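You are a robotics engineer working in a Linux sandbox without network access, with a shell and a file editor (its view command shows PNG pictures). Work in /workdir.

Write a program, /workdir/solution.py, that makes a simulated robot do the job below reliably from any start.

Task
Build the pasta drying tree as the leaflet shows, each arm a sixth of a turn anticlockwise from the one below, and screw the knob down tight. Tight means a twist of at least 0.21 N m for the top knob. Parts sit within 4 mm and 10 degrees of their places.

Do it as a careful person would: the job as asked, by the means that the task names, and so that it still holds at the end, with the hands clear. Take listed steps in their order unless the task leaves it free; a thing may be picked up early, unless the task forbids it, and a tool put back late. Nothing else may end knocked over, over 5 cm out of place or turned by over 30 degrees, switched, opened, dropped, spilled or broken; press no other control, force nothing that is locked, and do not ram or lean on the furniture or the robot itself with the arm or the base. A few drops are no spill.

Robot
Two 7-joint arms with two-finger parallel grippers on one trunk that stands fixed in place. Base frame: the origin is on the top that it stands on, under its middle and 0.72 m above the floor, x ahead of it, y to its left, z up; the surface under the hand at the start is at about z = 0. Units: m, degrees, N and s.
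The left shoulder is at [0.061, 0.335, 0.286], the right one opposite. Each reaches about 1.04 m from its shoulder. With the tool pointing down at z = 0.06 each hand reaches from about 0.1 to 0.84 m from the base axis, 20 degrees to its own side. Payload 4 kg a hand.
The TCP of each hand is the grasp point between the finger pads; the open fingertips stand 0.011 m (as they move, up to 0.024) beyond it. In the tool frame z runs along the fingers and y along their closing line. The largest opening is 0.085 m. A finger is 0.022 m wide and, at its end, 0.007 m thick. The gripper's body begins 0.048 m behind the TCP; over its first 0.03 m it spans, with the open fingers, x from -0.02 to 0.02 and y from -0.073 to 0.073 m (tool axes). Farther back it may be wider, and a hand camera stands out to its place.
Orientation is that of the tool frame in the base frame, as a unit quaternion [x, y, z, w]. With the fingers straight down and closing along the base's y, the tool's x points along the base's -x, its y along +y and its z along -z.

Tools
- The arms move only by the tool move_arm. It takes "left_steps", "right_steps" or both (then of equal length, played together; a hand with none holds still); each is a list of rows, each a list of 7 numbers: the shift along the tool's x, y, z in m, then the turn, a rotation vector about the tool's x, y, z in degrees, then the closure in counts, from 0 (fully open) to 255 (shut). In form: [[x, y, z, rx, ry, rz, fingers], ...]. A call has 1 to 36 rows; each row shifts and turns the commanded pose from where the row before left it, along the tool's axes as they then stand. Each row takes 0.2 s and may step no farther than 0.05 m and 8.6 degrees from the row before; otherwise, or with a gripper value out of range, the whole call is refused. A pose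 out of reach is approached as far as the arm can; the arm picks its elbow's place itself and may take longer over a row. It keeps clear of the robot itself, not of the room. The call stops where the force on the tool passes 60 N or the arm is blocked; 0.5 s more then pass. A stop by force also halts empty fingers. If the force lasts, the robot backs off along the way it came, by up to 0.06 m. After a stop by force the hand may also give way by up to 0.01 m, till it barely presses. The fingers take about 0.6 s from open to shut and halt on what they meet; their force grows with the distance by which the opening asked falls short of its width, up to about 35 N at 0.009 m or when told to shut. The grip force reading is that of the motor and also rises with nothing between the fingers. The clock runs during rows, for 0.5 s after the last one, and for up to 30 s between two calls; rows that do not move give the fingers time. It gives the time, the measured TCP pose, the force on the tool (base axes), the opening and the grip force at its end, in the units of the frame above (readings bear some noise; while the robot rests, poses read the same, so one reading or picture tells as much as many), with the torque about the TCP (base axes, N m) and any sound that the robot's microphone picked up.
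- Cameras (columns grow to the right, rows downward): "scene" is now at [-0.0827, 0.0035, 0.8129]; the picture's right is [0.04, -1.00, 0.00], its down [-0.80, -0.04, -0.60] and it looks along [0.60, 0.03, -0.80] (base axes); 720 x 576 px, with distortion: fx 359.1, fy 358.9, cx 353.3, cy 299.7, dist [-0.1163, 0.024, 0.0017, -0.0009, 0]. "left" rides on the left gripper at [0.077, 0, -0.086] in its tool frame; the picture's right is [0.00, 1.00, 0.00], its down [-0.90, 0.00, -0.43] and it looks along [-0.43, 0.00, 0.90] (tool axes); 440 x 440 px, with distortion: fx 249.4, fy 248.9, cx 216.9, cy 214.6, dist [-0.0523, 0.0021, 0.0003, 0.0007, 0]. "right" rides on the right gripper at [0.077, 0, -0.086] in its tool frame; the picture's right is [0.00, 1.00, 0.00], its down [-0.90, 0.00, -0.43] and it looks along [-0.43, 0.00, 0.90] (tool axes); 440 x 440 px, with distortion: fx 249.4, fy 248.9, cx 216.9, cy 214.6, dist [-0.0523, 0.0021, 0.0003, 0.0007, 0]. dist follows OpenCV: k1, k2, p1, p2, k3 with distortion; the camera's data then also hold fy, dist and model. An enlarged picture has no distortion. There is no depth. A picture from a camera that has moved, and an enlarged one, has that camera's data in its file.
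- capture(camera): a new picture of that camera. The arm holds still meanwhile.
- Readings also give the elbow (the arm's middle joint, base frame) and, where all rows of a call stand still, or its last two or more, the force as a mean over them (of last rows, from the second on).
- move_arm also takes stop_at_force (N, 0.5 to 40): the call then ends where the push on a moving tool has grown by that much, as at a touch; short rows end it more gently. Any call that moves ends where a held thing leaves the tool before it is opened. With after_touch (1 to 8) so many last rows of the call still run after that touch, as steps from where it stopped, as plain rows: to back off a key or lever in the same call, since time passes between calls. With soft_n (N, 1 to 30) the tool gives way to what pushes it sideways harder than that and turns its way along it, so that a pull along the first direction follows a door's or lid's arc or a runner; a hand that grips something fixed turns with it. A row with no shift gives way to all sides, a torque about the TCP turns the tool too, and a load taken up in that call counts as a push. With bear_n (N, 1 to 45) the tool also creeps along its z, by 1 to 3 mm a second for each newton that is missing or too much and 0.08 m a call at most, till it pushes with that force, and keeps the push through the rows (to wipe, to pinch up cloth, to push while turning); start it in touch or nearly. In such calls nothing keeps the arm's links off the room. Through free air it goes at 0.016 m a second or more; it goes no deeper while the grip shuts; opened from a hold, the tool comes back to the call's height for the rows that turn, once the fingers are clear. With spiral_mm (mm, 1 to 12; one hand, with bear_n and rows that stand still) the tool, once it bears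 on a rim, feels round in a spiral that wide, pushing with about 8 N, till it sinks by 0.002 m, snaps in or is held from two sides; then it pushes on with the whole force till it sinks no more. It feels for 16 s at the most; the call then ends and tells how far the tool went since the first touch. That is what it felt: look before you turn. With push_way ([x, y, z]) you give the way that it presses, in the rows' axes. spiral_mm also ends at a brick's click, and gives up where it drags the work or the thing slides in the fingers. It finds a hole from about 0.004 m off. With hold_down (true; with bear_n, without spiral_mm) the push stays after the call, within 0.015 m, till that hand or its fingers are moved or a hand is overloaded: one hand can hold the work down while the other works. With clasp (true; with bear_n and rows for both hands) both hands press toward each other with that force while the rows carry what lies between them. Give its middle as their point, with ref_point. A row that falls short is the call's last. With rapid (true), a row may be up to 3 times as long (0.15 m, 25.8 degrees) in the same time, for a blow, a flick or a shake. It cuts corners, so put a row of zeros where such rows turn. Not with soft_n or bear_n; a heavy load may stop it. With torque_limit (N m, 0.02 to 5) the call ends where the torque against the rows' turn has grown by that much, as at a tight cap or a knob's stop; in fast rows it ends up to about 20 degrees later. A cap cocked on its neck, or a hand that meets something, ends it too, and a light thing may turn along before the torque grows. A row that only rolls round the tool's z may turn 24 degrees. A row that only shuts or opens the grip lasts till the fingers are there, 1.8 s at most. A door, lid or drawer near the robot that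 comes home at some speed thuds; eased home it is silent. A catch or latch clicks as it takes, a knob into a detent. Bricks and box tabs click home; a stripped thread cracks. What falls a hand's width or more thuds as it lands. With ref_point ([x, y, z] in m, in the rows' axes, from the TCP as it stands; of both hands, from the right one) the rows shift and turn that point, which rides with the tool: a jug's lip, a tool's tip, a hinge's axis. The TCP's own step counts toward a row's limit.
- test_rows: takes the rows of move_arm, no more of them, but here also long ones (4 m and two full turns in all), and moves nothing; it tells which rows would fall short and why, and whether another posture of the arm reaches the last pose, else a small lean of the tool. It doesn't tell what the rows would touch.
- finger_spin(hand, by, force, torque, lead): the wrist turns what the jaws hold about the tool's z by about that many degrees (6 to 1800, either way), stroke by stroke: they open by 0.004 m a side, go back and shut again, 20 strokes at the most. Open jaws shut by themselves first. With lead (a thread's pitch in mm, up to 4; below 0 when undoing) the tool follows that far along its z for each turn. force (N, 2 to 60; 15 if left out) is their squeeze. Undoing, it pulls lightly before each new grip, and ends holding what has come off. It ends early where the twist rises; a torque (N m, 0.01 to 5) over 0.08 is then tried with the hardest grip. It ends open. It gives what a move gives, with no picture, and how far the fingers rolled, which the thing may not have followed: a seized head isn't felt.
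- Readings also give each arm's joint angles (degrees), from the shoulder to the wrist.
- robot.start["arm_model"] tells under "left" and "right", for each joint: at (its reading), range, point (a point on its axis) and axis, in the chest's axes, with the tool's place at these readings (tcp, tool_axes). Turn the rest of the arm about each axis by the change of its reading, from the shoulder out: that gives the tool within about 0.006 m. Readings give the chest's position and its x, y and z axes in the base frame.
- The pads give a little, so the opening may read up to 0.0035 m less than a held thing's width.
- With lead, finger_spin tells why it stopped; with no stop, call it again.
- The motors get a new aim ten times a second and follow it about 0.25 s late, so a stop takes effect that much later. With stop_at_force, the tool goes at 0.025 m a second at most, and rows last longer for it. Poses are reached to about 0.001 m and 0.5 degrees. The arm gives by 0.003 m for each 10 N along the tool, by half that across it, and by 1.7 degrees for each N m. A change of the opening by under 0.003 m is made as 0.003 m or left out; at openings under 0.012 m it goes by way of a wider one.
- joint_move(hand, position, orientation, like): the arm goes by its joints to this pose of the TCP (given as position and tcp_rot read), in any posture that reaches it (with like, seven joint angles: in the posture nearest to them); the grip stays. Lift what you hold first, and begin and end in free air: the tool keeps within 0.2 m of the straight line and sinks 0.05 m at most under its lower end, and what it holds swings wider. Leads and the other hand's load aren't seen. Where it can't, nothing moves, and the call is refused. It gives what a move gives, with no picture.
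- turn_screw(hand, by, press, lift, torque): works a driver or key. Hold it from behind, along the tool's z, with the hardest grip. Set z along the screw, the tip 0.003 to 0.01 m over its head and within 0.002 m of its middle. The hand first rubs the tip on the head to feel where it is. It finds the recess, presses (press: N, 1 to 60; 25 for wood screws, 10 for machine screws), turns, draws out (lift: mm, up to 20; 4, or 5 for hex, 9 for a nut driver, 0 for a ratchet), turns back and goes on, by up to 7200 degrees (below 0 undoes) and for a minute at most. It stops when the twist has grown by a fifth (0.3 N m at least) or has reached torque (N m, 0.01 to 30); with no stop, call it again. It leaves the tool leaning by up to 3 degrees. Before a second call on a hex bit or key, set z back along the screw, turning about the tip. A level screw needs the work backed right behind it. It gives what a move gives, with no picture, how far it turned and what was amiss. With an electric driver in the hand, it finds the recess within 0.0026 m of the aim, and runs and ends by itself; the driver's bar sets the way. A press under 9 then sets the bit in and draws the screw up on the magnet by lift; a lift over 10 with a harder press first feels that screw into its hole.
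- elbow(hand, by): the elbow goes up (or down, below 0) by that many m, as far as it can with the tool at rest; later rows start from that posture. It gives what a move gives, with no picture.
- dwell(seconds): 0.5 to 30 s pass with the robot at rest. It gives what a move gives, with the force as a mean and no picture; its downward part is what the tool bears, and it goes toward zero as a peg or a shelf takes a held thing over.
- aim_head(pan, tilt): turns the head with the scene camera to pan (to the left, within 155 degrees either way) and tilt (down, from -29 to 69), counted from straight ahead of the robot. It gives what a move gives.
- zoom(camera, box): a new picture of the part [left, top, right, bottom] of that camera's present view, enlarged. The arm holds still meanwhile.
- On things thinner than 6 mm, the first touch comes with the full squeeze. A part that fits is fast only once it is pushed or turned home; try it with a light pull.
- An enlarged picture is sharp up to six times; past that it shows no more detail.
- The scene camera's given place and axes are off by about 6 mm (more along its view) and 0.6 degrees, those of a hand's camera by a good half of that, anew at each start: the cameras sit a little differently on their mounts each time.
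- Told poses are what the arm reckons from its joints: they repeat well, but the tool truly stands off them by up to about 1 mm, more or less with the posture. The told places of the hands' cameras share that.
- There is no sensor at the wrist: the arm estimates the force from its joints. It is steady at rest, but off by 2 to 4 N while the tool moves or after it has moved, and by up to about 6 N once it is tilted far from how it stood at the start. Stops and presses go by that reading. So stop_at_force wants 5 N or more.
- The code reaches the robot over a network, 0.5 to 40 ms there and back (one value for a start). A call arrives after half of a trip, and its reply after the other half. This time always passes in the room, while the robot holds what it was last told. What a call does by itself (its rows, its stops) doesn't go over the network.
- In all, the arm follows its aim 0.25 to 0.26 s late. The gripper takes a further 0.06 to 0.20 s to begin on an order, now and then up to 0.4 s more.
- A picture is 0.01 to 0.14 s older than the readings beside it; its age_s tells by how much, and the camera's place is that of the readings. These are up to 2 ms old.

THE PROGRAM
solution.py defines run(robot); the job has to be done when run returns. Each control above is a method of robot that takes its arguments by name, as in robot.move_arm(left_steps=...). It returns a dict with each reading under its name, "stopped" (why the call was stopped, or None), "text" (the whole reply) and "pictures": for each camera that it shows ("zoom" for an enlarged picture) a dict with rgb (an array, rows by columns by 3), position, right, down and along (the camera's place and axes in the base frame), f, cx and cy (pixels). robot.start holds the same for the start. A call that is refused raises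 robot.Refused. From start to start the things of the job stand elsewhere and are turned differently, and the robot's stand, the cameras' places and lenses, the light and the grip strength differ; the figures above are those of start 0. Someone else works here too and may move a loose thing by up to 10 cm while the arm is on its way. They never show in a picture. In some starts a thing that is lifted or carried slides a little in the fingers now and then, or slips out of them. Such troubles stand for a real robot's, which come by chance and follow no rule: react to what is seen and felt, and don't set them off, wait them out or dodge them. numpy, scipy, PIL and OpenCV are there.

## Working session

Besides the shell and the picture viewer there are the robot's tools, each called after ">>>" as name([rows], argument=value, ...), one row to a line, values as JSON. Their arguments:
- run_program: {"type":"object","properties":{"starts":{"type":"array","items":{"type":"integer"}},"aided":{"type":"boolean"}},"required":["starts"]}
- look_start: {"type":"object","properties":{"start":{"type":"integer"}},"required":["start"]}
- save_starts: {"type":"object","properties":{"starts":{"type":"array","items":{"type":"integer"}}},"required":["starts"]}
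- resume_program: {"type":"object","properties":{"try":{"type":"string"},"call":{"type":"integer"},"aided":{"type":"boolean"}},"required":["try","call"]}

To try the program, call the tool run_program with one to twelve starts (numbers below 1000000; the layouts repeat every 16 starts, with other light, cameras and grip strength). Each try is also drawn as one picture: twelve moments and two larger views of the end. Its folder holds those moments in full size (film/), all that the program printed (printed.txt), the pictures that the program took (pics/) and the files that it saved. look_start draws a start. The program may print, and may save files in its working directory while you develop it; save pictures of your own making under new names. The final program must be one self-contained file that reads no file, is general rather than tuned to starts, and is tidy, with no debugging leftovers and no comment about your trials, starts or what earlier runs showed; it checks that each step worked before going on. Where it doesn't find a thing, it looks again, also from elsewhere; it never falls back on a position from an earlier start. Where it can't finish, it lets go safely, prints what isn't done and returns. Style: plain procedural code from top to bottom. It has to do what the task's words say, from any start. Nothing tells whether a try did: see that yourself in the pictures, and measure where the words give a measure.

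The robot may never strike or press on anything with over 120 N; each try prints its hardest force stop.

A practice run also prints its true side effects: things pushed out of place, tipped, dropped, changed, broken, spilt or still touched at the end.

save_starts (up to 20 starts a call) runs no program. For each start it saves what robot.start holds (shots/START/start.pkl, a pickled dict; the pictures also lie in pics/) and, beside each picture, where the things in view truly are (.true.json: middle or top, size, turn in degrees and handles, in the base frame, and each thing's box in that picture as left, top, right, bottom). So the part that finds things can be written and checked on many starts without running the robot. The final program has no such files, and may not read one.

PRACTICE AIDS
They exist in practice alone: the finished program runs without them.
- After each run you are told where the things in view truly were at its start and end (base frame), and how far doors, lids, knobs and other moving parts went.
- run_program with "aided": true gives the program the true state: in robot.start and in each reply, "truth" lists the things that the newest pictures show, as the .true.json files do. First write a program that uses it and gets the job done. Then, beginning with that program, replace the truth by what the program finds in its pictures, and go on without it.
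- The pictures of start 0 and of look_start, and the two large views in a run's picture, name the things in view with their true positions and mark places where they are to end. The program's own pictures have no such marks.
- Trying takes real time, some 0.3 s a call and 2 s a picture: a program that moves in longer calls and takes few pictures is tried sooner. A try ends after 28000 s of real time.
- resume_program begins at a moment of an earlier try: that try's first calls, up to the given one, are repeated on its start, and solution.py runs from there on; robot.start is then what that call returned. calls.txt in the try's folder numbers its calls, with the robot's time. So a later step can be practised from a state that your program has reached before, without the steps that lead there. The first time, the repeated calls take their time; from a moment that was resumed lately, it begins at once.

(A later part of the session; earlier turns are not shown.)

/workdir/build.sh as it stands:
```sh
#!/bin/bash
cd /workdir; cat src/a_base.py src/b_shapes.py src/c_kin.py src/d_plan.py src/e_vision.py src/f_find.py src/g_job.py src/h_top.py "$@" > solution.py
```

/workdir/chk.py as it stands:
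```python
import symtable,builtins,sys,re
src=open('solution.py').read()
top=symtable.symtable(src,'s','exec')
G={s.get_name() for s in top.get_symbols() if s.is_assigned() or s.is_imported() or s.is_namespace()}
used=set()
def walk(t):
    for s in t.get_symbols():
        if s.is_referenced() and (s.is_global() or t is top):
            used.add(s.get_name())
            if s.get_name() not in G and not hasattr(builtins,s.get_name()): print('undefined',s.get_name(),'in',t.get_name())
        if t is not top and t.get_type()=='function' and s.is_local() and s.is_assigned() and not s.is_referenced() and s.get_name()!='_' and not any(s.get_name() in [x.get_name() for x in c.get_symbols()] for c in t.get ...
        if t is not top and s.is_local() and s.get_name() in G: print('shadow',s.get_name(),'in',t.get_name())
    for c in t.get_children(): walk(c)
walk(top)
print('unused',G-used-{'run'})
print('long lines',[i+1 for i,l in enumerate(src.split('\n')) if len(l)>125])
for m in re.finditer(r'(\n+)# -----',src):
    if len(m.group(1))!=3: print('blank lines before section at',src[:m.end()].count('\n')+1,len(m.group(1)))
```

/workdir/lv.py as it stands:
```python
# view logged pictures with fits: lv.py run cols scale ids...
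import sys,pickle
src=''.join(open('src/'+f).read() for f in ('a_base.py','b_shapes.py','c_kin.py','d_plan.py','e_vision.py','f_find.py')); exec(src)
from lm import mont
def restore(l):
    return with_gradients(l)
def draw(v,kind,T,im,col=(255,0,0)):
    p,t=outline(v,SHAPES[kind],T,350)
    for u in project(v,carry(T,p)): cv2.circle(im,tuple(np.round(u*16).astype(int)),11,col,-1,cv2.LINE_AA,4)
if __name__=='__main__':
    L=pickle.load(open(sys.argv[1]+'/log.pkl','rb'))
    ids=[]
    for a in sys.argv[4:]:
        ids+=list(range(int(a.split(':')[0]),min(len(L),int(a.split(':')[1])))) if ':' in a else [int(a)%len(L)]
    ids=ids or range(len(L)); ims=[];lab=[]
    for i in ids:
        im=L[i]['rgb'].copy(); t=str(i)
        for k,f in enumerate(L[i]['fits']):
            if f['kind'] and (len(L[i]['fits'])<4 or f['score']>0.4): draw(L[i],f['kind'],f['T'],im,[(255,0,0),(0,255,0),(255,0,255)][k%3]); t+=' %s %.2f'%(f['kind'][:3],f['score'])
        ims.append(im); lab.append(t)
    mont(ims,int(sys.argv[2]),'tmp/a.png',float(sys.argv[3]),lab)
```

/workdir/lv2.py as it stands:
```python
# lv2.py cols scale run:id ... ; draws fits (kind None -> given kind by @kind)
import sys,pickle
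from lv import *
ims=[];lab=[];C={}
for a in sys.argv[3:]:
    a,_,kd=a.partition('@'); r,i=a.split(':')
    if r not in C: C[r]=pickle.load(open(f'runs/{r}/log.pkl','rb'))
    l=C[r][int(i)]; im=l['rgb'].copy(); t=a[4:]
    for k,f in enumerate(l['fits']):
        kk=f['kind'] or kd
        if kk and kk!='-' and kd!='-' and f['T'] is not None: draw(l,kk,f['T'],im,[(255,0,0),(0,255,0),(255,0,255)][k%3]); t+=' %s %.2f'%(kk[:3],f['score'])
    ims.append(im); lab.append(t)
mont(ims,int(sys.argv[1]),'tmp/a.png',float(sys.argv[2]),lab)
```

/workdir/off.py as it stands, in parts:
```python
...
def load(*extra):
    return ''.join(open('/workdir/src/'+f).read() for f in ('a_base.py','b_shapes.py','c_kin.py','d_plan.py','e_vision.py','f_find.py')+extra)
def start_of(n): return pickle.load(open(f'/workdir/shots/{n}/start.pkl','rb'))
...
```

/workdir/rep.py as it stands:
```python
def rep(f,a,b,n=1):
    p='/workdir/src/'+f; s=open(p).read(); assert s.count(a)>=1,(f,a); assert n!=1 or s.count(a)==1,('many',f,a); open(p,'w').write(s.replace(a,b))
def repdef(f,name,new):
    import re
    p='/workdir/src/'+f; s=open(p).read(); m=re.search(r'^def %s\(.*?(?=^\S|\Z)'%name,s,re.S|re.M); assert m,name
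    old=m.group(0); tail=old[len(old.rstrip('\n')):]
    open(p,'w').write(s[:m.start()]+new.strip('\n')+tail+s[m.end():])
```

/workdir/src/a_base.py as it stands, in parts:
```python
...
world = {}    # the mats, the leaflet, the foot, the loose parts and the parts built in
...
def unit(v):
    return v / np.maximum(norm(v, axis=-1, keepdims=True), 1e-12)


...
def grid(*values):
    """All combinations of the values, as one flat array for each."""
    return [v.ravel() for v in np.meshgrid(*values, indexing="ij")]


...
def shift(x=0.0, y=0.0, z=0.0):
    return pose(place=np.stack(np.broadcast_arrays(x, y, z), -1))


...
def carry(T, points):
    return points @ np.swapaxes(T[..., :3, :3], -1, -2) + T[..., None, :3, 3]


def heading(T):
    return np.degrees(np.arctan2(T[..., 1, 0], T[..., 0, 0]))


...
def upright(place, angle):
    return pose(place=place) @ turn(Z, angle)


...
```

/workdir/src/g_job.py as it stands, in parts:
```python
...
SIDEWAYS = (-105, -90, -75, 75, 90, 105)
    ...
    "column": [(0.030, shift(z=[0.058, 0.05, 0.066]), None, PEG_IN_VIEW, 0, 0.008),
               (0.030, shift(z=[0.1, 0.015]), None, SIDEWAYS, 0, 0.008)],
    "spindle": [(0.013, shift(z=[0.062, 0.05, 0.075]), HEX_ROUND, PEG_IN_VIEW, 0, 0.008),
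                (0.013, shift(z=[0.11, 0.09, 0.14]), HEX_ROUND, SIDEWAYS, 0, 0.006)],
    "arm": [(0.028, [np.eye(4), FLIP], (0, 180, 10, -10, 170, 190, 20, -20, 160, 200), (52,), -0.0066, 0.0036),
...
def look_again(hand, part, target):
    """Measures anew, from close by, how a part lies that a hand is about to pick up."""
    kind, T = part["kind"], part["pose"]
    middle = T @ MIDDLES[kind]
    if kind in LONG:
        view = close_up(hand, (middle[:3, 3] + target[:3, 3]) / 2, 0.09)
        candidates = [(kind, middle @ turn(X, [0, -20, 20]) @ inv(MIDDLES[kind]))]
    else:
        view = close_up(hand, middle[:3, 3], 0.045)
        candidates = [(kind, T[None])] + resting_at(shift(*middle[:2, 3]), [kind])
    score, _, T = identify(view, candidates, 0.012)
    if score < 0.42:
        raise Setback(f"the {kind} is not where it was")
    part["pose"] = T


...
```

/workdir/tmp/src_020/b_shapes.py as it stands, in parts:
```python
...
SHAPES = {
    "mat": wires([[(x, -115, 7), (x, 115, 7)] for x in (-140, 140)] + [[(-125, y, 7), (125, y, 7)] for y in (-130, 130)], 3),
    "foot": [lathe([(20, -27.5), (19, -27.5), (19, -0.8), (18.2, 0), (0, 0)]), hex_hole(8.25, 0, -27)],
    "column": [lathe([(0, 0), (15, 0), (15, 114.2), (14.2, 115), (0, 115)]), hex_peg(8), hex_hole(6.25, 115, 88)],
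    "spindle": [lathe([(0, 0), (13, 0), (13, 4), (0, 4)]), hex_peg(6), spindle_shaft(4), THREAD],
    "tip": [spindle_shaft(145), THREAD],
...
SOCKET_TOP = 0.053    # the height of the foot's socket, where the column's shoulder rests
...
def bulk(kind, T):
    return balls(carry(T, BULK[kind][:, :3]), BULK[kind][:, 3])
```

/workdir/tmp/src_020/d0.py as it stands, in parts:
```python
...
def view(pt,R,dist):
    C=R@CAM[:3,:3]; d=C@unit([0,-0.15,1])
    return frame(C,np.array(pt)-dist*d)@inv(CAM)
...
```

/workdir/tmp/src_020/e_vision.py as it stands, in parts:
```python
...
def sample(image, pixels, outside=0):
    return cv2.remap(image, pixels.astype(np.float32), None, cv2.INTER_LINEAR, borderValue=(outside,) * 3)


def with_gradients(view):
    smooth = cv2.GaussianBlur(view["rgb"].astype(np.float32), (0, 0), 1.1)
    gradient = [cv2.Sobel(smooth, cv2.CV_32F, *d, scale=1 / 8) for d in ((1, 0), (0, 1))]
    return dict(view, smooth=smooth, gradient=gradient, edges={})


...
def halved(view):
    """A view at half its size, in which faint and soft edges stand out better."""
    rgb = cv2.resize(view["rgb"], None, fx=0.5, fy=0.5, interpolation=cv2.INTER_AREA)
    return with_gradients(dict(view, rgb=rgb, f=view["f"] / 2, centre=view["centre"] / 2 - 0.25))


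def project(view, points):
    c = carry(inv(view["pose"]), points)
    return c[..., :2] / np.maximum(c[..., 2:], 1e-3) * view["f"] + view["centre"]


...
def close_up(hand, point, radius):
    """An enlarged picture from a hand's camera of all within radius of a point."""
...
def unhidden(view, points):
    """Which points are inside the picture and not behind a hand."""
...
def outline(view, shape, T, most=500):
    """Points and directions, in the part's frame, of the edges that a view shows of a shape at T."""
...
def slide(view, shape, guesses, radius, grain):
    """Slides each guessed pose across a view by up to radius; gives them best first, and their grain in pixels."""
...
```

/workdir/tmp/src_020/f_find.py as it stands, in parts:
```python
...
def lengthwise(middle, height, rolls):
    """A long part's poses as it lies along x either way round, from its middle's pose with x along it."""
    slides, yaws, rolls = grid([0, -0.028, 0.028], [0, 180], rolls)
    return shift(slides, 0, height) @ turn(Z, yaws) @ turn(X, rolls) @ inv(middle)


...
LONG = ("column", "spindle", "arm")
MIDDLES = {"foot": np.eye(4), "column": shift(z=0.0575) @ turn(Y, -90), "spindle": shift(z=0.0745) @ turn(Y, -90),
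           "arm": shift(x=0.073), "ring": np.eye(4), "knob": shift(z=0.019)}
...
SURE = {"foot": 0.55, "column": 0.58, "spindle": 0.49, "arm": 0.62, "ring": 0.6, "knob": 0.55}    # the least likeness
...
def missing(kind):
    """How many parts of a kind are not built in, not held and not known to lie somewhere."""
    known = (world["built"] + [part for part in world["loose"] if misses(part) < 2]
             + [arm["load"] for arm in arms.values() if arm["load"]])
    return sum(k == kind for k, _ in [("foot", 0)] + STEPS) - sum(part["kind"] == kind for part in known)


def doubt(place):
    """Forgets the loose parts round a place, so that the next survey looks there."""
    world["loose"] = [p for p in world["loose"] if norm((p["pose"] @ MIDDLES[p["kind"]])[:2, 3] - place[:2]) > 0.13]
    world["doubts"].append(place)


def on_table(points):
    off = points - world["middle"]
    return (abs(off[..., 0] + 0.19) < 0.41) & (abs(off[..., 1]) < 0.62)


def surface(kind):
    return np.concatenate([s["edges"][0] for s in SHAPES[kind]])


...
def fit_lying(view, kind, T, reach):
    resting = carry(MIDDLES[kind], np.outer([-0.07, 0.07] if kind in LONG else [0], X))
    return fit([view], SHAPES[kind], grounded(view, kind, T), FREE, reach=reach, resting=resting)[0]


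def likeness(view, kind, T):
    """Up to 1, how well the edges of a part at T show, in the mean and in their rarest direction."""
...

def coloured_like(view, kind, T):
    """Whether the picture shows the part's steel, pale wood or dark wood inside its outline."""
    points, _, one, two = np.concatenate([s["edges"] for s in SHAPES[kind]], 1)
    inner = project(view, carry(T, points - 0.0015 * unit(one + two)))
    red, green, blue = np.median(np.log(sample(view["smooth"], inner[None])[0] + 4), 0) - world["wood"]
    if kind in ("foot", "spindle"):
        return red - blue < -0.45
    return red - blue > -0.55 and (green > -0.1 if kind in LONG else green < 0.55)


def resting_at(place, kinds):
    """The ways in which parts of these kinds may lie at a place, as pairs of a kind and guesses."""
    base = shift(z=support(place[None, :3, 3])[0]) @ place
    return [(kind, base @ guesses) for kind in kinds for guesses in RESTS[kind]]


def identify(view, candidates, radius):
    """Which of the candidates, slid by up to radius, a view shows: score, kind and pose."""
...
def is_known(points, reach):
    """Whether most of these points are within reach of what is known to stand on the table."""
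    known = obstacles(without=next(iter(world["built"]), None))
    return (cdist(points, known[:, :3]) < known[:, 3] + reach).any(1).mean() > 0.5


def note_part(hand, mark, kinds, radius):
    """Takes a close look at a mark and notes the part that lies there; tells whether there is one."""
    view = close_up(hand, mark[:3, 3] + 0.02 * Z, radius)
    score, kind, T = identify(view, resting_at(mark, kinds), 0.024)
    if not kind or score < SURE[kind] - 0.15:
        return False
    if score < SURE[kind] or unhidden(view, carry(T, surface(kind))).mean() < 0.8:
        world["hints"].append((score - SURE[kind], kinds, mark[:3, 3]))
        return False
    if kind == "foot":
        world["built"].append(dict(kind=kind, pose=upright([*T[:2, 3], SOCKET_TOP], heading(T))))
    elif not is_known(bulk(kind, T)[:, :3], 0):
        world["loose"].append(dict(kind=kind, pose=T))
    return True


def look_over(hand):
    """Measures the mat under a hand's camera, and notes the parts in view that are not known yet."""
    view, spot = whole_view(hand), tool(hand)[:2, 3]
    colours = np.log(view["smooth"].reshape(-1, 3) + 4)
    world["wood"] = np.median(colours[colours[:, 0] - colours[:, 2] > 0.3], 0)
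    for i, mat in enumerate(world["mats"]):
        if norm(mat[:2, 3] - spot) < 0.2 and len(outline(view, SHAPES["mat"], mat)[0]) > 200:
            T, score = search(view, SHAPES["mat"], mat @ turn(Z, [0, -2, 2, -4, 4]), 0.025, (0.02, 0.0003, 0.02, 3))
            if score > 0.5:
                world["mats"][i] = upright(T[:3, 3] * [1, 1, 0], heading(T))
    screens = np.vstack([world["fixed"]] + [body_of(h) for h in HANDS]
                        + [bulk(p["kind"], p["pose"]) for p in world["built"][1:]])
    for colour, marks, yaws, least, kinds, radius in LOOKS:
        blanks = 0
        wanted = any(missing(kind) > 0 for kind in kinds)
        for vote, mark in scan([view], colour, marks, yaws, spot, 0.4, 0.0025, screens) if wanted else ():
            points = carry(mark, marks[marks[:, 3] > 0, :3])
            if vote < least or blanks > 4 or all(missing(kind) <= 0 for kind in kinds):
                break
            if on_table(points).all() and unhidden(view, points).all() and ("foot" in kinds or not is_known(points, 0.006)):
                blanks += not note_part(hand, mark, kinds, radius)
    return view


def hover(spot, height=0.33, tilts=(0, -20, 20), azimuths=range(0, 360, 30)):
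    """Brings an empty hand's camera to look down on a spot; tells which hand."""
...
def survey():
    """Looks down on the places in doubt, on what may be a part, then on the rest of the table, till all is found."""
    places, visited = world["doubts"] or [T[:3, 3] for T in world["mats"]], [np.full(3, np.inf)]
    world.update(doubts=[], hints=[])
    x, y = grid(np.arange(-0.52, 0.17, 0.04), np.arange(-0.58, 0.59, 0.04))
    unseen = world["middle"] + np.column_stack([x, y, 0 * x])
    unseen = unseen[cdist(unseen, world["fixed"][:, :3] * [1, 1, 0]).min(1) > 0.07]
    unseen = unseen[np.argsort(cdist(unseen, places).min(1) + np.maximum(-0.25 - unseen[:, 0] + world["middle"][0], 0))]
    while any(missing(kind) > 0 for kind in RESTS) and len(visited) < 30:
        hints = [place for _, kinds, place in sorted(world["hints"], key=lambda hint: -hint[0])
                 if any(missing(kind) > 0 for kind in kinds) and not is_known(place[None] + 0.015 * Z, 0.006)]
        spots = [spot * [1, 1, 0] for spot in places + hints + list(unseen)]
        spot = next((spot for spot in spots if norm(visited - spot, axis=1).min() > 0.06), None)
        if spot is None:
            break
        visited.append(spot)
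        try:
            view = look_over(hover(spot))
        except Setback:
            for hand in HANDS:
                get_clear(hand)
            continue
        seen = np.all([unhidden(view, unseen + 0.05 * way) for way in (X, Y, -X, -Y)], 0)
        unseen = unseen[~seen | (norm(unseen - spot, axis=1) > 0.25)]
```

```bash
cd /workdir && cat > tmp/mk_id.py <<'E'
import sys; sys.path.insert(0,'/workdir')
from off import *
exec(load('g_job.py','h_top.py'))
NAME={'drying arm':'arm','spacer ring':'ring','top knob':'knob','wooden column':'column','hex spindle':'spindle'}
cases=[]
for run in sorted(glob.glob('runs/020*')):
    L=pickle.load(open(run+'/log.pkl','rb')); seen=set()
    for i,l in enumerate(L):
        if 'cands' not in l or l['radius']<.02: continue
        kinds=list(dict.fromkeys(k for k,_ in l['cands']))
        if 'foot' in kinds: continue
        k,g=l['cands'][0]; M=g[0]@MIDDLES[k]; mark=upright([*M[:2,3],0],heading(M) if k in LONG else 0)
        T=[dict(kind=NAME[t['name']],c=np.array(t['centre']),yaw=t['yaw'],tilt=t['tilt']) for t in l['truth'] if t['name'] in NAME]
        near=[t for t in T if t['kind'] in kinds and t['c'][2]<.06 and (lambda d:abs(d[0])<(.07 if k in LONG else .025) and abs(d[1])<(.014 if k in LONG else .025))(carry(inv(mark),t['c'][None])[0])]
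        f=l['fits'][0]
        cases.append(dict(id='%s:%d'%(run[5:],i),l={a:l[a] for a in ('rgb','hand','told','pose','f','centre','hands')},mark=mark,kinds=kinds,near=near,all=T,w=dict(mats=l['mats'],built=l['built'],wood=l['wood']),old=f))
pickle.dump(cases,open('tmp/ident.pkl','wb')); print(len(cases),sum(bool(c['near']) for c in cases))
E
python3 tmp/mk_id.py
cat > tmp/b_id.py <<'E'
import sys,time; sys.path.insert(0,'/workdir')
from off import *
exec(load('g_job.py','h_top.py'))
cases=pickle.load(open('tmp/ident.pkl','rb'))
def judge(c,score,kind,T):
    if not kind: return False
    m=(T@MIDDLES[kind])[:3,3]
    return any(t['kind']==kind and norm((t['c']-m)[:2])<(.016 if kind=='column' else .006) for t in c['all'])
def one(c):
    world.update(c['w']); v=with_gradients(c['l'])
    return identify(v,resting_at(c['mark'],c['kinds']),.024)
if __name__=='__main__':
    from multiprocessing import Pool
    if len(sys.argv)>1: cases=[c for c in cases if set(c['kinds'])&set(sys.argv[1:])]
    t=time.time(); R=Pool(2).map(one,cases,4); pickle.dump({c['id']:r for c,r in zip(cases,R)},open('tmp/ident_res.pkl','wb'))
    good=0
    for c,(s,k,T) in zip(cases,R):
        ok=judge(c,s,k,T); acc=k and s>=SURE[k]
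        if acc and ok: good+=1
        elif acc: print('FALSE',c['id'],k,'%.2f'%s,[(t['kind'],t['tilt']) for t in c['near']])
        elif c['near']: t0=c['near'][0]; print('miss',c['id'],k,'%.2f'%s,'right' if ok else 'wrong',t0['kind'],t0['tilt'],(carry(inv(c['mark']),t0['c'][None])[0]*1000).round())
    print(good,'good of',sum(bool(c['near']) for c in cases),len(cases),'%.0f s'%(time.time()-t))
E
python3 tmp/b_id.py
```

```text
728 339
miss 020_start48:47 column 0.49 right column 96 [-12.  -0.  22.]
miss 020_start48:48 column 0.30 right column 96 [35.  1. 22.]
miss 020_start48:81 arm 0.60 right arm 0 [ 2. -8.  7.]
miss 020_start48:106 arm 0.58 right arm 0 [ 2. -9.  7.]
miss 020_start48:123 arm 0.61 right arm 90 [ 0. -0. 15.]
miss 020_start48:124 arm 0.60 right arm 90 [45. -2. 15.]
miss 020_start48:125 arm 0.59 right arm 90 [-38.  -3.  15.]
miss 020_start48:142 column 0.47 right column 90 [-10.  -5.  16.]
miss 020_start48:161 arm 0.37 wrong spindle 92 [-69.   2.  10.]
miss 020_start48:162 arm 0.27 wrong spindle 92 [-42.   5.  10.]
miss 020_start48:163 arm 0.33 wrong spindle 92 [-22.   5.  10.]
miss 020_start48:252 None 0.00 wrong spindle 92 [-55.   5.  10.]
miss 020_start48:254 None 0.00 wrong spindle 92 [-37.   4.  10.]
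miss 020_start48:409 arm 0.51 wrong arm 104 [-10.  -2.  26.]
miss 020_start48:410 arm 0.55 right arm 104 [20. -2. 26.]
miss 020_start48:411 arm 0.26 wrong arm 104 [-60.   0.  26.]
miss 020_start48:412 arm 0.42 wrong spindle 92 [-63.  -8.  10.]
miss 020_start48:425 arm 0.55 wrong arm 104 [-11.  -4.  26.]
miss 020_start48:426 arm 0.52 wrong arm 104 [-57.  -5.  26.]
miss 020_start48:427 arm 0.51 wrong arm 104 [-37.  -3.  26.]
miss 020_start48:428 arm 0.37 wrong spindle 92 [-65.   8.  10.]
miss 020_start48:429 arm 0.55 wrong arm 104 [53. -5. 26.]
miss 020_start48:462 arm 0.50 right arm 104 [-0. -4. 26.]
miss 020_start48:463 arm 0.49 right arm 104 [-57.  -5.  26.]
miss 020_start48:464 arm 0.51 right arm 104 [-39.  -5.  26.]
miss 020_start50:82 ring 0.33 wrong knob 82 [-11.  10.  15.]
miss 020_start50:97 knob 0.37 right knob 82 [-13.   4.  15.]
miss 020_start50:105 knob 0.50 right knob 82 [-14. -11.  15.]
miss 020_start50:106 knob 0.50 right knob 82 [-12.   9.  15.]
miss 020_start50:111 ring 0.50 wrong knob 82 [-14. -14.  15.]
miss 020_start50:113 knob 0.51 right knob 82 [-11.  16.  15.]
miss 020_start50:143 ring 0.59 right ring 26 [-1.  4. 12.]
miss 020_start50:144 knob 0.48 right knob 82 [-17.   5.  15.]
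miss 020_start50:145 ring 0.59 right ring 26 [21.  9. 12.]
miss 020_start50:147 knob 0.38 right knob 82 [-13.   7.  15.]
miss 020_start50:181 ring 0.57 right ring 26 [-1.  4. 12.]
miss 020_start50:182 knob 0.44 right knob 82 [-10.  10.  15.]
miss 020_start50:183 ring 0.36 wrong knob 82 [20. 17. 15.]
miss 020_start50:197 knob 0.31 right knob 82 [-16.   4.  15.]
FALSE 020_start50:313 ring 0.68 []
FALSE 020_start50:314 ring 0.81 []
miss 020_start52:20 ring 0.49 right ring 27 [-3. -3. 12.]
miss 020_start52:90 ring 0.56 right ring 28 [-4. 19. 12.]
miss 020_start52:91 knob 0.36 wrong knob 82 [18. 19. 23.]
miss 020_start52:165 arm 0.52 wrong arm 39 [18. -1. 17.]
miss 020_start52:211 arm 0.56 right arm 0 [61. -2. 15.]
FALSE 020_start52:212 spindle 0.63 []
miss 020_start52:284 arm 0.61 right arm 10 [-12.  -1.  18.]
FALSE 020_start52:294 ring 0.69 []
FALSE 020_start52:402 ring 0.83 []
miss 020_start56:21 ring 0.56 right ring 36 [-6. -1. 12.]
miss 020_start56:104 knob 0.46 right knob 0 [-18.   2.  19.]
miss 020_start56:125 knob 0.42 right knob 0 [ 3. 19. 19.]
miss 020_start56:146 ring 0.39 wrong ring 90 [-2. 11. 12.]
miss 020_start56:155 ring 0.41 right ring 90 [-10.   6.  12.]
miss 020_start56:190 ring 0.39 right ring 90 [-5. 11. 12.]
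miss 020_start56:205 ring 0.36 right ring 90 [ -2. -12.  12.]
miss 020_start56:208 knob 0.44 wrong ring 90 [ 7. 13. 12.]
miss 020_start56:215 ring 0.52 right ring 90 [-12.  -3.  12.]
miss 020_start56:216 ring 0.53 right ring 90 [ -8. -11.  12.]
miss 020_start56:233 ring 0.51 right ring 90 [-2.  9. 12.]
miss 020_start56:234 ring 0.42 right ring 90 [-4. 12. 12.]
miss 020_start56:251 arm 0.59 right arm 90 [-3. -1. 11.]
miss 020_start56:258 ring 0.34 right ring 90 [ -7. -13.  12.]
miss 020_start56:259 ring 0.41 wrong ring 90 [ 1. 15. 12.]
miss 020_start56:263 arm 0.61 right arm 90 [-3. -1. 11.]
miss 020_start56:268 ring 0.40 right ring 90 [-15.  -1.  12.]
miss 020_start56:296 ring 0.49 right ring 90 [-7.  9. 12.]
miss 020_start56:298 ring 0.39 right ring 90 [ 1. 12. 12.]
miss 020_start56:314 ring 0.47 wrong ring 90 [-5. 10. 12.]
miss 020_start56:316 ring 0.40 right ring 90 [-3. 11. 12.]
miss 020_start56:318 ring 0.41 right ring 90 [ -8. -17.  12.]
miss 020_start56:363 ring 0.56 right ring 90 [-6. 12. 12.]
miss 020_start56:396 ring 0.44 right ring 90 [-16.  -3.  12.]
miss 020_start56:429 arm 0.61 right arm 90 [-3.  1. 11.]
miss 020_start56:430 arm 0.61 right arm 90 [-19.  -0.  11.]
miss 020_start56:431 arm 0.60 wrong arm 90 [ 5.  0. 11.]
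miss 020_start56:432 arm 0.58 right arm 90 [-48.  -2.  11.]
miss 020_start56:433 arm 0.57 wrong arm 90 [46. -0. 11.]
miss 020_start56:434 knob 0.46 wrong ring 90 [-10.  10.  12.]
miss 020_start56:435 ring 0.39 wrong ring 90 [-3. 13. 12.]
miss 020_start56:436 ring 0.59 right ring 90 [-2. 11. 12.]
miss 020_start56:444 knob 0.47 wrong ring 90 [-5.  8. 12.]
miss 020_start56:445 ring 0.53 right ring 90 [13.  7. 12.]
miss 020_start56:463 arm 0.46 wrong spindle 93 [-16.   2.  10.]
miss 020_start56:465 ring 0.49 wrong ring 90 [-3. 10. 12.]
miss 020_start56:472 knob 0.49 wrong ring 90 [-8.  9. 12.]
miss 020_start56:474 ring 0.49 right ring 90 [ 5. -4. 12.]
miss 020_start56:489 ring 0.60 right ring 0 [0. 0. 7.]
miss 020_start56:490 ring 0.36 wrong ring 90 [-12.   2.  12.]
miss 020_start56:492 ring 0.48 right ring 90 [ 4. -9. 12.]
miss 020_start56:512 ring 0.55 right ring 90 [ 5. -9. 12.]
miss 020_start56:513 ring 0.54 wrong ring 0 [1. 0. 7.]
252 good of 339 728 403 s
```

```bash
cd /workdir && python3 lv2.py 4 0.8 020_start48:163 020_start56:463 020_start50:82 020_start50:313 020_start50:314 020_start52:402 020_start52:212 020_start56:146 020_start56:215 020_start56:104 020_start48:409 020_start52:294
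```

```text
(no output)
```

View /workdir/tmp/a.png

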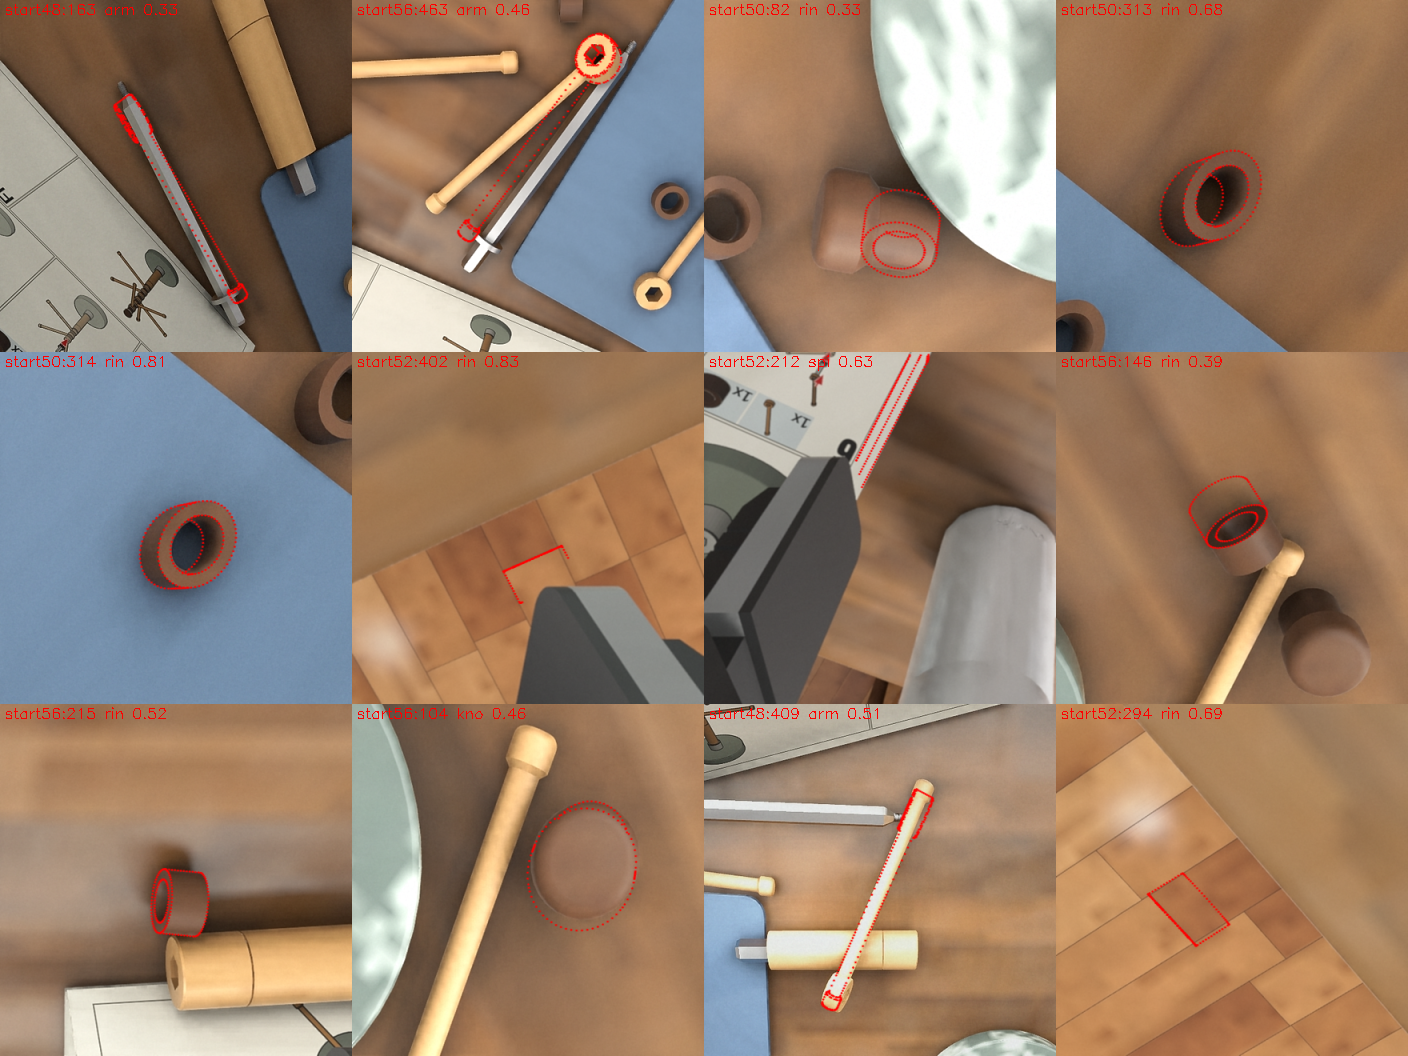

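```bash
cd /workdir && cat > tmp/t.py <<'E'
import sys,time; sys.path.insert(0,'/workdir')
from off import *
exec(load('g_job.py','h_top.py'))
np.set_printoptions(precision=3,suppress=True,linewidth=200)
C={c['id']:c for c in pickle.load(open('tmp/ident.pkl','rb'))}
for i in ('020_start52:402','020_start52:294','020_start52:212'):
    c=C[i]; m=(c['w']['mats'][0]+c['w']['mats'][1])[:3,3]/2; print(i,c['mark'][:3,3]-m,m,heading(c['w']['mats'][0]),heading(c['w']['mats'][1]),(c['w']['mats'][0]-c['w']['mats'][1])[:3,3])
def col(view,kind,T):
    points, _, one, two = np.concatenate([s["edges"] for s in SHAPES[kind]], 1)
    inner = project(view, carry(T, points - 0.0015 * unit(one + two)))
    raw=np.median(np.log(sample(view["smooth"], inner[None])[0] + 4), 0); r,g,b=raw-world['wood']
    return 'r-b %.2f g %.2f'%(r-b,g),np.exp(raw).round(),np.exp(world['wood']).round()
for i in ('020_start48:163','020_start56:463','020_start48:47','020_start48:142','020_start50:82'):
    c=C[i]; world.update(c['w']); view=with_gradients(c['l']); small=halved(view); print(i)
    for kind,guesses in resting_at(c['mark'],[c['near'][0]['kind']]):
        poses, scale = slide(small, SHAPES[kind], guesses, .024, 0.0008)
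        for T in poses[:3]:
            T = fit_lying(small, kind, fit_lying(small, kind, T, 1.5 + scale), 2.0)
            print('  ',kind,'%.2f'%likeness(small,kind,T),((T@MIDDLES[kind])[:3,3]-c['near'][0]['c']),*col(view,kind,T))
E
python3 tmp/t.py
```

```text
020_start52:402 [ 0.201 -0.102  0.   ] [0.477 0.073 0.   ] 2.420908477757436 -4.012171967468422 [0.001 0.665 0.   ]
020_start52:294 [ 0.203 -0.103  0.   ] [0.476 0.072 0.   ] 2.446500687614717 -3.9880730425368873 [0.002 0.664 0.   ]
020_start52:212 [-0.422 -0.313  0.   ] [0.477 0.073 0.   ] 2.446500687614717 -3.97653682652029 [0.001 0.663 0.   ]
020_start48:163
   spindle 0.40 [-0.005 -0.     0.   ] r-b -0.41 g 0.30 [108.  94.  88.] [95. 70. 51.]
   spindle 0.39 [-0.003 -0.001 -0.   ] r-b -0.44 g 0.30 [105.  94.  87.] [95. 70. 51.]
   spindle 0.37 [-0.002 -0.001  0.   ] r-b -0.22 g 0.15 [104.  82.  70.] [95. 70. 51.]
020_start56:463
   spindle 0.40 [-0.001 -0.004  0.001] r-b -0.39 g 0.03 [135. 120. 106.] [160. 117.  85.]
   spindle 0.40 [-0.001 -0.004  0.   ] r-b -0.40 g 0.03 [135. 120. 106.] [160. 117.  85.]
   spindle 0.42 [-0.001 -0.004  0.   ] r-b -0.41 g 0.03 [133. 120. 106.] [160. 117.  85.]
020_start48:47
   column 0.74 [-0.003  0.012 -0.002] r-b -0.62 g 0.85 [256. 257. 231.] [152. 109.  74.]
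   column 0.74 [-0.003  0.012 -0.002] r-b -0.62 g 0.85 [256. 257. 231.] [152. 109.  74.]
   column 0.74 [-0.003  0.012 -0.002] r-b -0.62 g 0.85 [256. 257. 231.] [152. 109.  74.]
020_start48:142
   column 0.72 [-0.001  0.012 -0.001] r-b -0.58 g 0.71 [250. 252. 223.] [171. 124.  85.]
   column 0.72 [-0.001  0.012 -0.001] r-b -0.58 g 0.71 [250. 252. 223.] [171. 124.  85.]
   column 0.71 [-0.001  0.012 -0.   ] r-b -0.58 g 0.71 [250. 251. 223.] [171. 124.  85.]
020_start50:82
   knob 0.23 [ 0.01  -0.004  0.004] r-b -0.09 g -0.50 [119.  89.  72.] [194. 147. 106.]
   knob 0.24 [0.003 0.007 0.004] r-b -0.07 g -0.28 [150. 111.  88.] [194. 147. 106.]
   knob 0.08 [ 0.024 -0.039  0.026] r-b -0.60 g 0.56 [247. 257. 247.] [194. 147. 106.]
   knob 0.10 [ 0.022 -0.04   0.026] r-b -0.60 g 0.56 [251. 258. 251.] [194. 147. 106.]
   knob 0.11 [ 0.024 -0.04   0.026] r-b -0.60 g 0.56 [246. 256. 246.] [194. 147. 106.]
   knob 0.29 [-0.003 -0.005  0.007] r-b -0.11 g -0.22 [155. 118.  94.] [194. 147. 106.]
   knob 0.30 [-0.002 -0.004  0.007] r-b -0.09 g -0.21 [157. 119.  95.] [194. 147. 106.]
   knob 0.24 [-0.003  0.002  0.004] r-b -0.09 g -0.18 [162. 123.  97.] [194. 147. 106.]
```

```bash
cd /workdir && cat > tmp/t2.py <<'E'
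import sys; sys.path.insert(0,'/workdir'); sys.path.insert(0,'/workdir/tmp')
from b_id import *
R=pickle.load(open('tmp/ident_res.pkl','rb'))
for kind in SURE:
    if kind=='foot': continue
    T=[R[c['id']][0] for c in cases if c['id'] in R and R[c['id']][1]==kind and judge(c,*R[c['id']])]
    F=sorted([(round(R[c['id']][0],2),c['id'][9:],int(np.degrees(np.arccos(abs(R[c['id']][2][2,2]))))) for c in cases if c['id'] in R and R[c['id']][1]==kind and not judge(c,*R[c['id']]) and not c['near']],reverse=True)
    print(kind,'true',len(T),np.percentile(T,[5,25,50]).round(2) if T else '','false',len(F),[(t,sum(f[0]>t for f in F)) for t in (.3,.35,.4,.45,.5)],' '.join('%s %s %s,'%f for f in F[:12]))
E
python3 tmp/t2.py
```

```text
column true 17 [0.44 0.64 0.74] false 24 [(0.3, np.int64(12)), (0.35, np.int64(6)), (0.4, np.int64(2)), (0.45, np.int64(0)), (0.5, np.int64(0))] 0.43 52:85 89, 0.41 52:124 89, 0.4 52:104 89, 0.39 52:441 89, 0.37 56:172 89, 0.37 52:108 89, 0.35 52:126 89, 0.34 56:356 89, 0.33 52:105 89, 0.31 56:458 89, 0.31 52:257 89, 0.31 52:106 89,
spindle true 24 [0.5  0.54 0.57] false 17 [(0.3, np.int64(9)), (0.35, np.int64(4)), (0.4, np.int64(3)), (0.45, np.int64(3)), (0.5, np.int64(1))] 0.63 52:212 87, 0.47 52:396 84, 0.47 48:413 87, 0.37 52:236 81, 0.34 48:372 89, 0.34 48:165 87, 0.33 52:12 87, 0.33 48:255 87, 0.32 48:181 89, 0.3 52:400 84, 0.29 52:285 79, 0.28 56:254 85,
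arm true 139 [0.58 0.68 0.72] false 56 [(0.3, np.int64(40)), (0.35, np.int64(26)), (0.4, np.int64(18)), (0.45, np.int64(12)), (0.5, np.int64(2))] 0.6 56:14 49, 0.51 56:264 68, 0.5 48:196 0, 0.5 48:14 59, 0.48 52:239 58, 0.48 52:16 59, 0.48 50:312 3, 0.47 48:273 0, 0.46 52:399 1, 0.46 52:397 2, 0.46 50:321 3, 0.46 50:13 58,
ring true 107 [0.4  0.6  0.75] false 63 [(0.3, np.int64(50)), (0.35, np.int64(32)), (0.4, np.int64(20)), (0.45, np.int64(15)), (0.5, np.int64(7))] 0.83 52:402 52, 0.81 50:314 0, 0.69 52:294 49, 0.68 50:313 0, 0.55 52:368 86, 0.54 50:32 29, 0.51 56:516 19, 0.5 52:168 46, 0.49 56:192 30, 0.48 56:469 29, 0.47 52:169 83, 0.46 56:473 31,
knob true 21 [0.37 0.46 0.74] false 42 [(0.3, np.int64(28)), (0.35, np.int64(17)), (0.4, np.int64(5)), (0.45, np.int64(1)), (0.5, np.int64(0))] 0.47 48:86 0, 0.45 52:189 88, 0.45 48:430 88, 0.44 52:147 23, 0.42 52:302 88, 0.4 56:219 85, 0.4 56:209 79, 0.39 56:398 0, 0.39 56:340 26, 0.38 56:207 87, 0.38 50:31 78, 0.38 48:88 80,
```

```bash
cd /workdir && python3 - <<'E'
from rep import *
rep('f_find.py','grid([0, -0.028, 0.028], [0, 180], rolls)','grid([0, -0.035, 0.035], [0, 180], rolls)')
repdef('f_find.py','coloured_like','''
def coloured_like(view, kind, T):
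    """Whether the picture shows the part's steel, pale wood or dark wood inside its outline."""
    points, _, one, two = np.concatenate([s["edges"] for s in SHAPES[kind]], 1)
    inner = project(view, carry(T, points - 0.0015 * unit(one + two)))
    colour = np.median(sample(view["smooth"], inner[None])[0], 0)
    red, green, blue = np.log(colour + 4) - world["wood"]
    if kind in ("foot", "spindle"):
        return red - blue < -0.35
    if kind in LONG:
        return colour[0] > 240 or (red - blue > -0.55 and green > -0.1)
    return red - blue > -0.55 and green < 0.55
''')
repdef('f_find.py','note_part','''
def middle_of(part):
    return (part["pose"] @ MIDDLES[part["kind"]])[:3, 3]


def note_part(hand, mark, kinds, radius):
    """Takes a close look at a mark and notes the part that lies there, or a hint of it; tells whether it is sure."""
    view = close_up(hand, mark[:3, 3] + 0.02 * Z, radius)
    score, kind, T = identify(view, resting_at(mark, kinds), 0.024)
    if not kind or score < SURE[kind] - 0.2:
        return False
    part, shown = dict(kind=kind, pose=T, score=score), unhidden(view, carry(T, surface(kind))).mean()
    if score < SURE[kind] or shown < 0.8:
        world["hints"].append(dict(part, merit=(min(score - SURE[kind], 0) + 0.2) * shown ** 2))
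        return False
    if kind == "foot":
        world["built"].append(dict(kind=kind, pose=upright([*T[:2, 3], SOCKET_TOP], heading(T))))
    elif not is_known(bulk(kind, T)[:, :3], 0):
        world["loose"].append(part)
    return True


def open_hints():
    """The hints of parts that are still missing, first those that several pictures agree on."""
    def backing(hint):
        same = [h for h in hints if h["kind"] == hint["kind"] and norm(middle_of(h) - middle_of(hint)) < 0.006]
        return sum(sorted(h["merit"] for h in same)[-3:]) + hint["merit"]

    hints = [h for h in world["hints"] if missing(h["kind"]) > 0 and not is_known(bulk(h["kind"], h["pose"])[:, :3], 0)]
    return sorted(hints, key=backing, reverse=True)
''')
rep('f_find.py','''norm((p["pose"] @ MIDDLES[p["kind"]])[:2, 3] - place[:2]) > 0.13''','''norm(middle_of(p)[:2] - place[:2]) > 0.13''')
rep('f_find.py','''        hints = [place for _, kinds, place in sorted(world["hints"], key=lambda hint: -hint[0])
                 if any(missing(kind) > 0 for kind in kinds) and not is_known(place[None] + 0.015 * Z, 0.006)]
        spots = [spot * [1, 1, 0] for spot in places + hints + list(unseen)]
''','''        spots = [spot * [1, 1, 0] for spot in places + [middle_of(hint) for hint in open_hints()[:3]] + list(unseen)]
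''')
rep('f_find.py','''view = look_over(hover(spot))''','''view = look_over(hover(spot, tilts=np.roll([0, -20, 20], world["setbacks"] // 2)))''')
rep('f_find.py','''        unseen = unseen[~seen | (norm(unseen - spot, axis=1) > 0.25)]
''','''        unseen = unseen[~seen | (norm(unseen - spot, axis=1) > 0.25)]
    while world["built"] and open_hints():
        world["loose"].append(open_hints()[0])
''')
rep('g_job.py','if score < 0.42:','if score < min(0.42, 0.75 * part["score"]):')
rep('g_job.py','''shift(z=[0.1, 0.015]), None, SIDEWAYS''','''shift(z=[0.1, 0.015, 0.06]), None, SIDEWAYS''')
rep('g_job.py','''shift(z=[0.11, 0.09, 0.14])''','''shift(z=[0.11, 0.09, 0.14, 0.152, 0.022])''')
rep('f_find.py','''    return (abs(off[..., 0] + 0.19) < 0.41) & (abs(off[..., 1]) < 0.62)''','''    return (abs(off[..., 0] + 0.2) < 0.39) & (abs(off[..., 1]) < 0.62)''')
rep('f_find.py','''if on_table(points).all() and unhidden''','''if on_table(mark[:3, 3]) and unhidden''')
E
grep -n 'MIDDLES\[p\|def middle_of\|def doubt' src/*.py | head; python3 tmp/b_id.py arm column | tail -40
```

```text
src/f_find.py:181:def doubt(place):
src/f_find.py:271:def middle_of(part):
src/f_find.py:272:    return (part["pose"] @ MIDDLES[part["kind"]])[:3, 3]
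miss 020_start48:48 column 0.29 right column 96 [35.  1. 22.]
miss 020_start48:81 arm 0.60 right arm 0 [ 2. -8.  7.]
miss 020_start48:106 arm 0.57 right arm 0 [ 2. -9.  7.]
miss 020_start48:123 arm 0.61 right arm 90 [ 0. -0. 15.]
miss 020_start48:124 arm 0.60 right arm 90 [45. -2. 15.]
miss 020_start48:125 arm 0.59 right arm 90 [-38.  -3.  15.]
miss 020_start48:161 arm 0.43 wrong spindle 92 [-69.   2.  10.]
miss 020_start48:162 arm 0.30 wrong spindle 92 [-42.   5.  10.]
miss 020_start48:163 spindle 0.42 right spindle 92 [-22.   5.  10.]
miss 020_start48:252 arm 0.27 wrong spindle 92 [-55.   5.  10.]
miss 020_start48:254 None 0.00 wrong spindle 92 [-37.   4.  10.]
miss 020_start48:409 arm 0.52 wrong arm 104 [-10.  -2.  26.]
miss 020_start48:410 arm 0.55 right arm 104 [20. -2. 26.]
miss 020_start48:411 arm 0.60 right arm 104 [-60.   0.  26.]
miss 020_start48:412 spindle 0.44 wrong spindle 92 [-63.  -8.  10.]
miss 020_start48:425 arm 0.55 wrong arm 104 [-11.  -4.  26.]
miss 020_start48:426 arm 0.52 wrong arm 104 [-57.  -5.  26.]
miss 020_start48:427 arm 0.51 wrong arm 104 [-37.  -3.  26.]
miss 020_start48:428 spindle 0.38 wrong spindle 92 [-65.   8.  10.]
miss 020_start48:429 arm 0.55 wrong arm 104 [53. -5. 26.]
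miss 020_start48:462 arm 0.50 right arm 104 [-0. -4. 26.]
miss 020_start48:463 arm 0.49 right arm 104 [-57.  -5.  26.]
miss 020_start48:464 arm 0.51 right arm 104 [-39.  -5.  26.]
miss 020_start52:165 arm 0.52 wrong arm 39 [18. -1. 17.]
miss 020_start52:211 arm 0.57 right arm 0 [61. -2. 15.]
FALSE 020_start52:212 spindle 0.61 []
miss 020_start52:284 arm 0.61 right arm 10 [-12.  -1.  18.]
miss 020_start56:74 spindle 0.48 right spindle 93 [14.  1. 10.]
miss 020_start56:251 arm 0.59 right arm 90 [-3. -1. 11.]
miss 020_start56:263 arm 0.61 right arm 90 [-3. -1. 11.]
miss 020_start56:429 arm 0.61 right arm 90 [-3.  1. 11.]
miss 020_start56:430 arm 0.61 right arm 90 [-19.  -0.  11.]
miss 020_start56:431 arm 0.60 wrong arm 90 [ 5.  0. 11.]
miss 020_start56:432 arm 0.58 right arm 90 [-48.  -2.  11.]
miss 020_start56:433 arm 0.55 right arm 90 [46. -0. 11.]
163 good of 197 450 287 s
```

```bash
cd /workdir && rm -f resume.txt; ./build.sh && python3 chk.py | grep -v -e shadow -e 'unused local'; ./build.sh src/dev.py src/dev2.py
```

```text
unused set()
long lines [1337, 1462, 1484, 1586]
```

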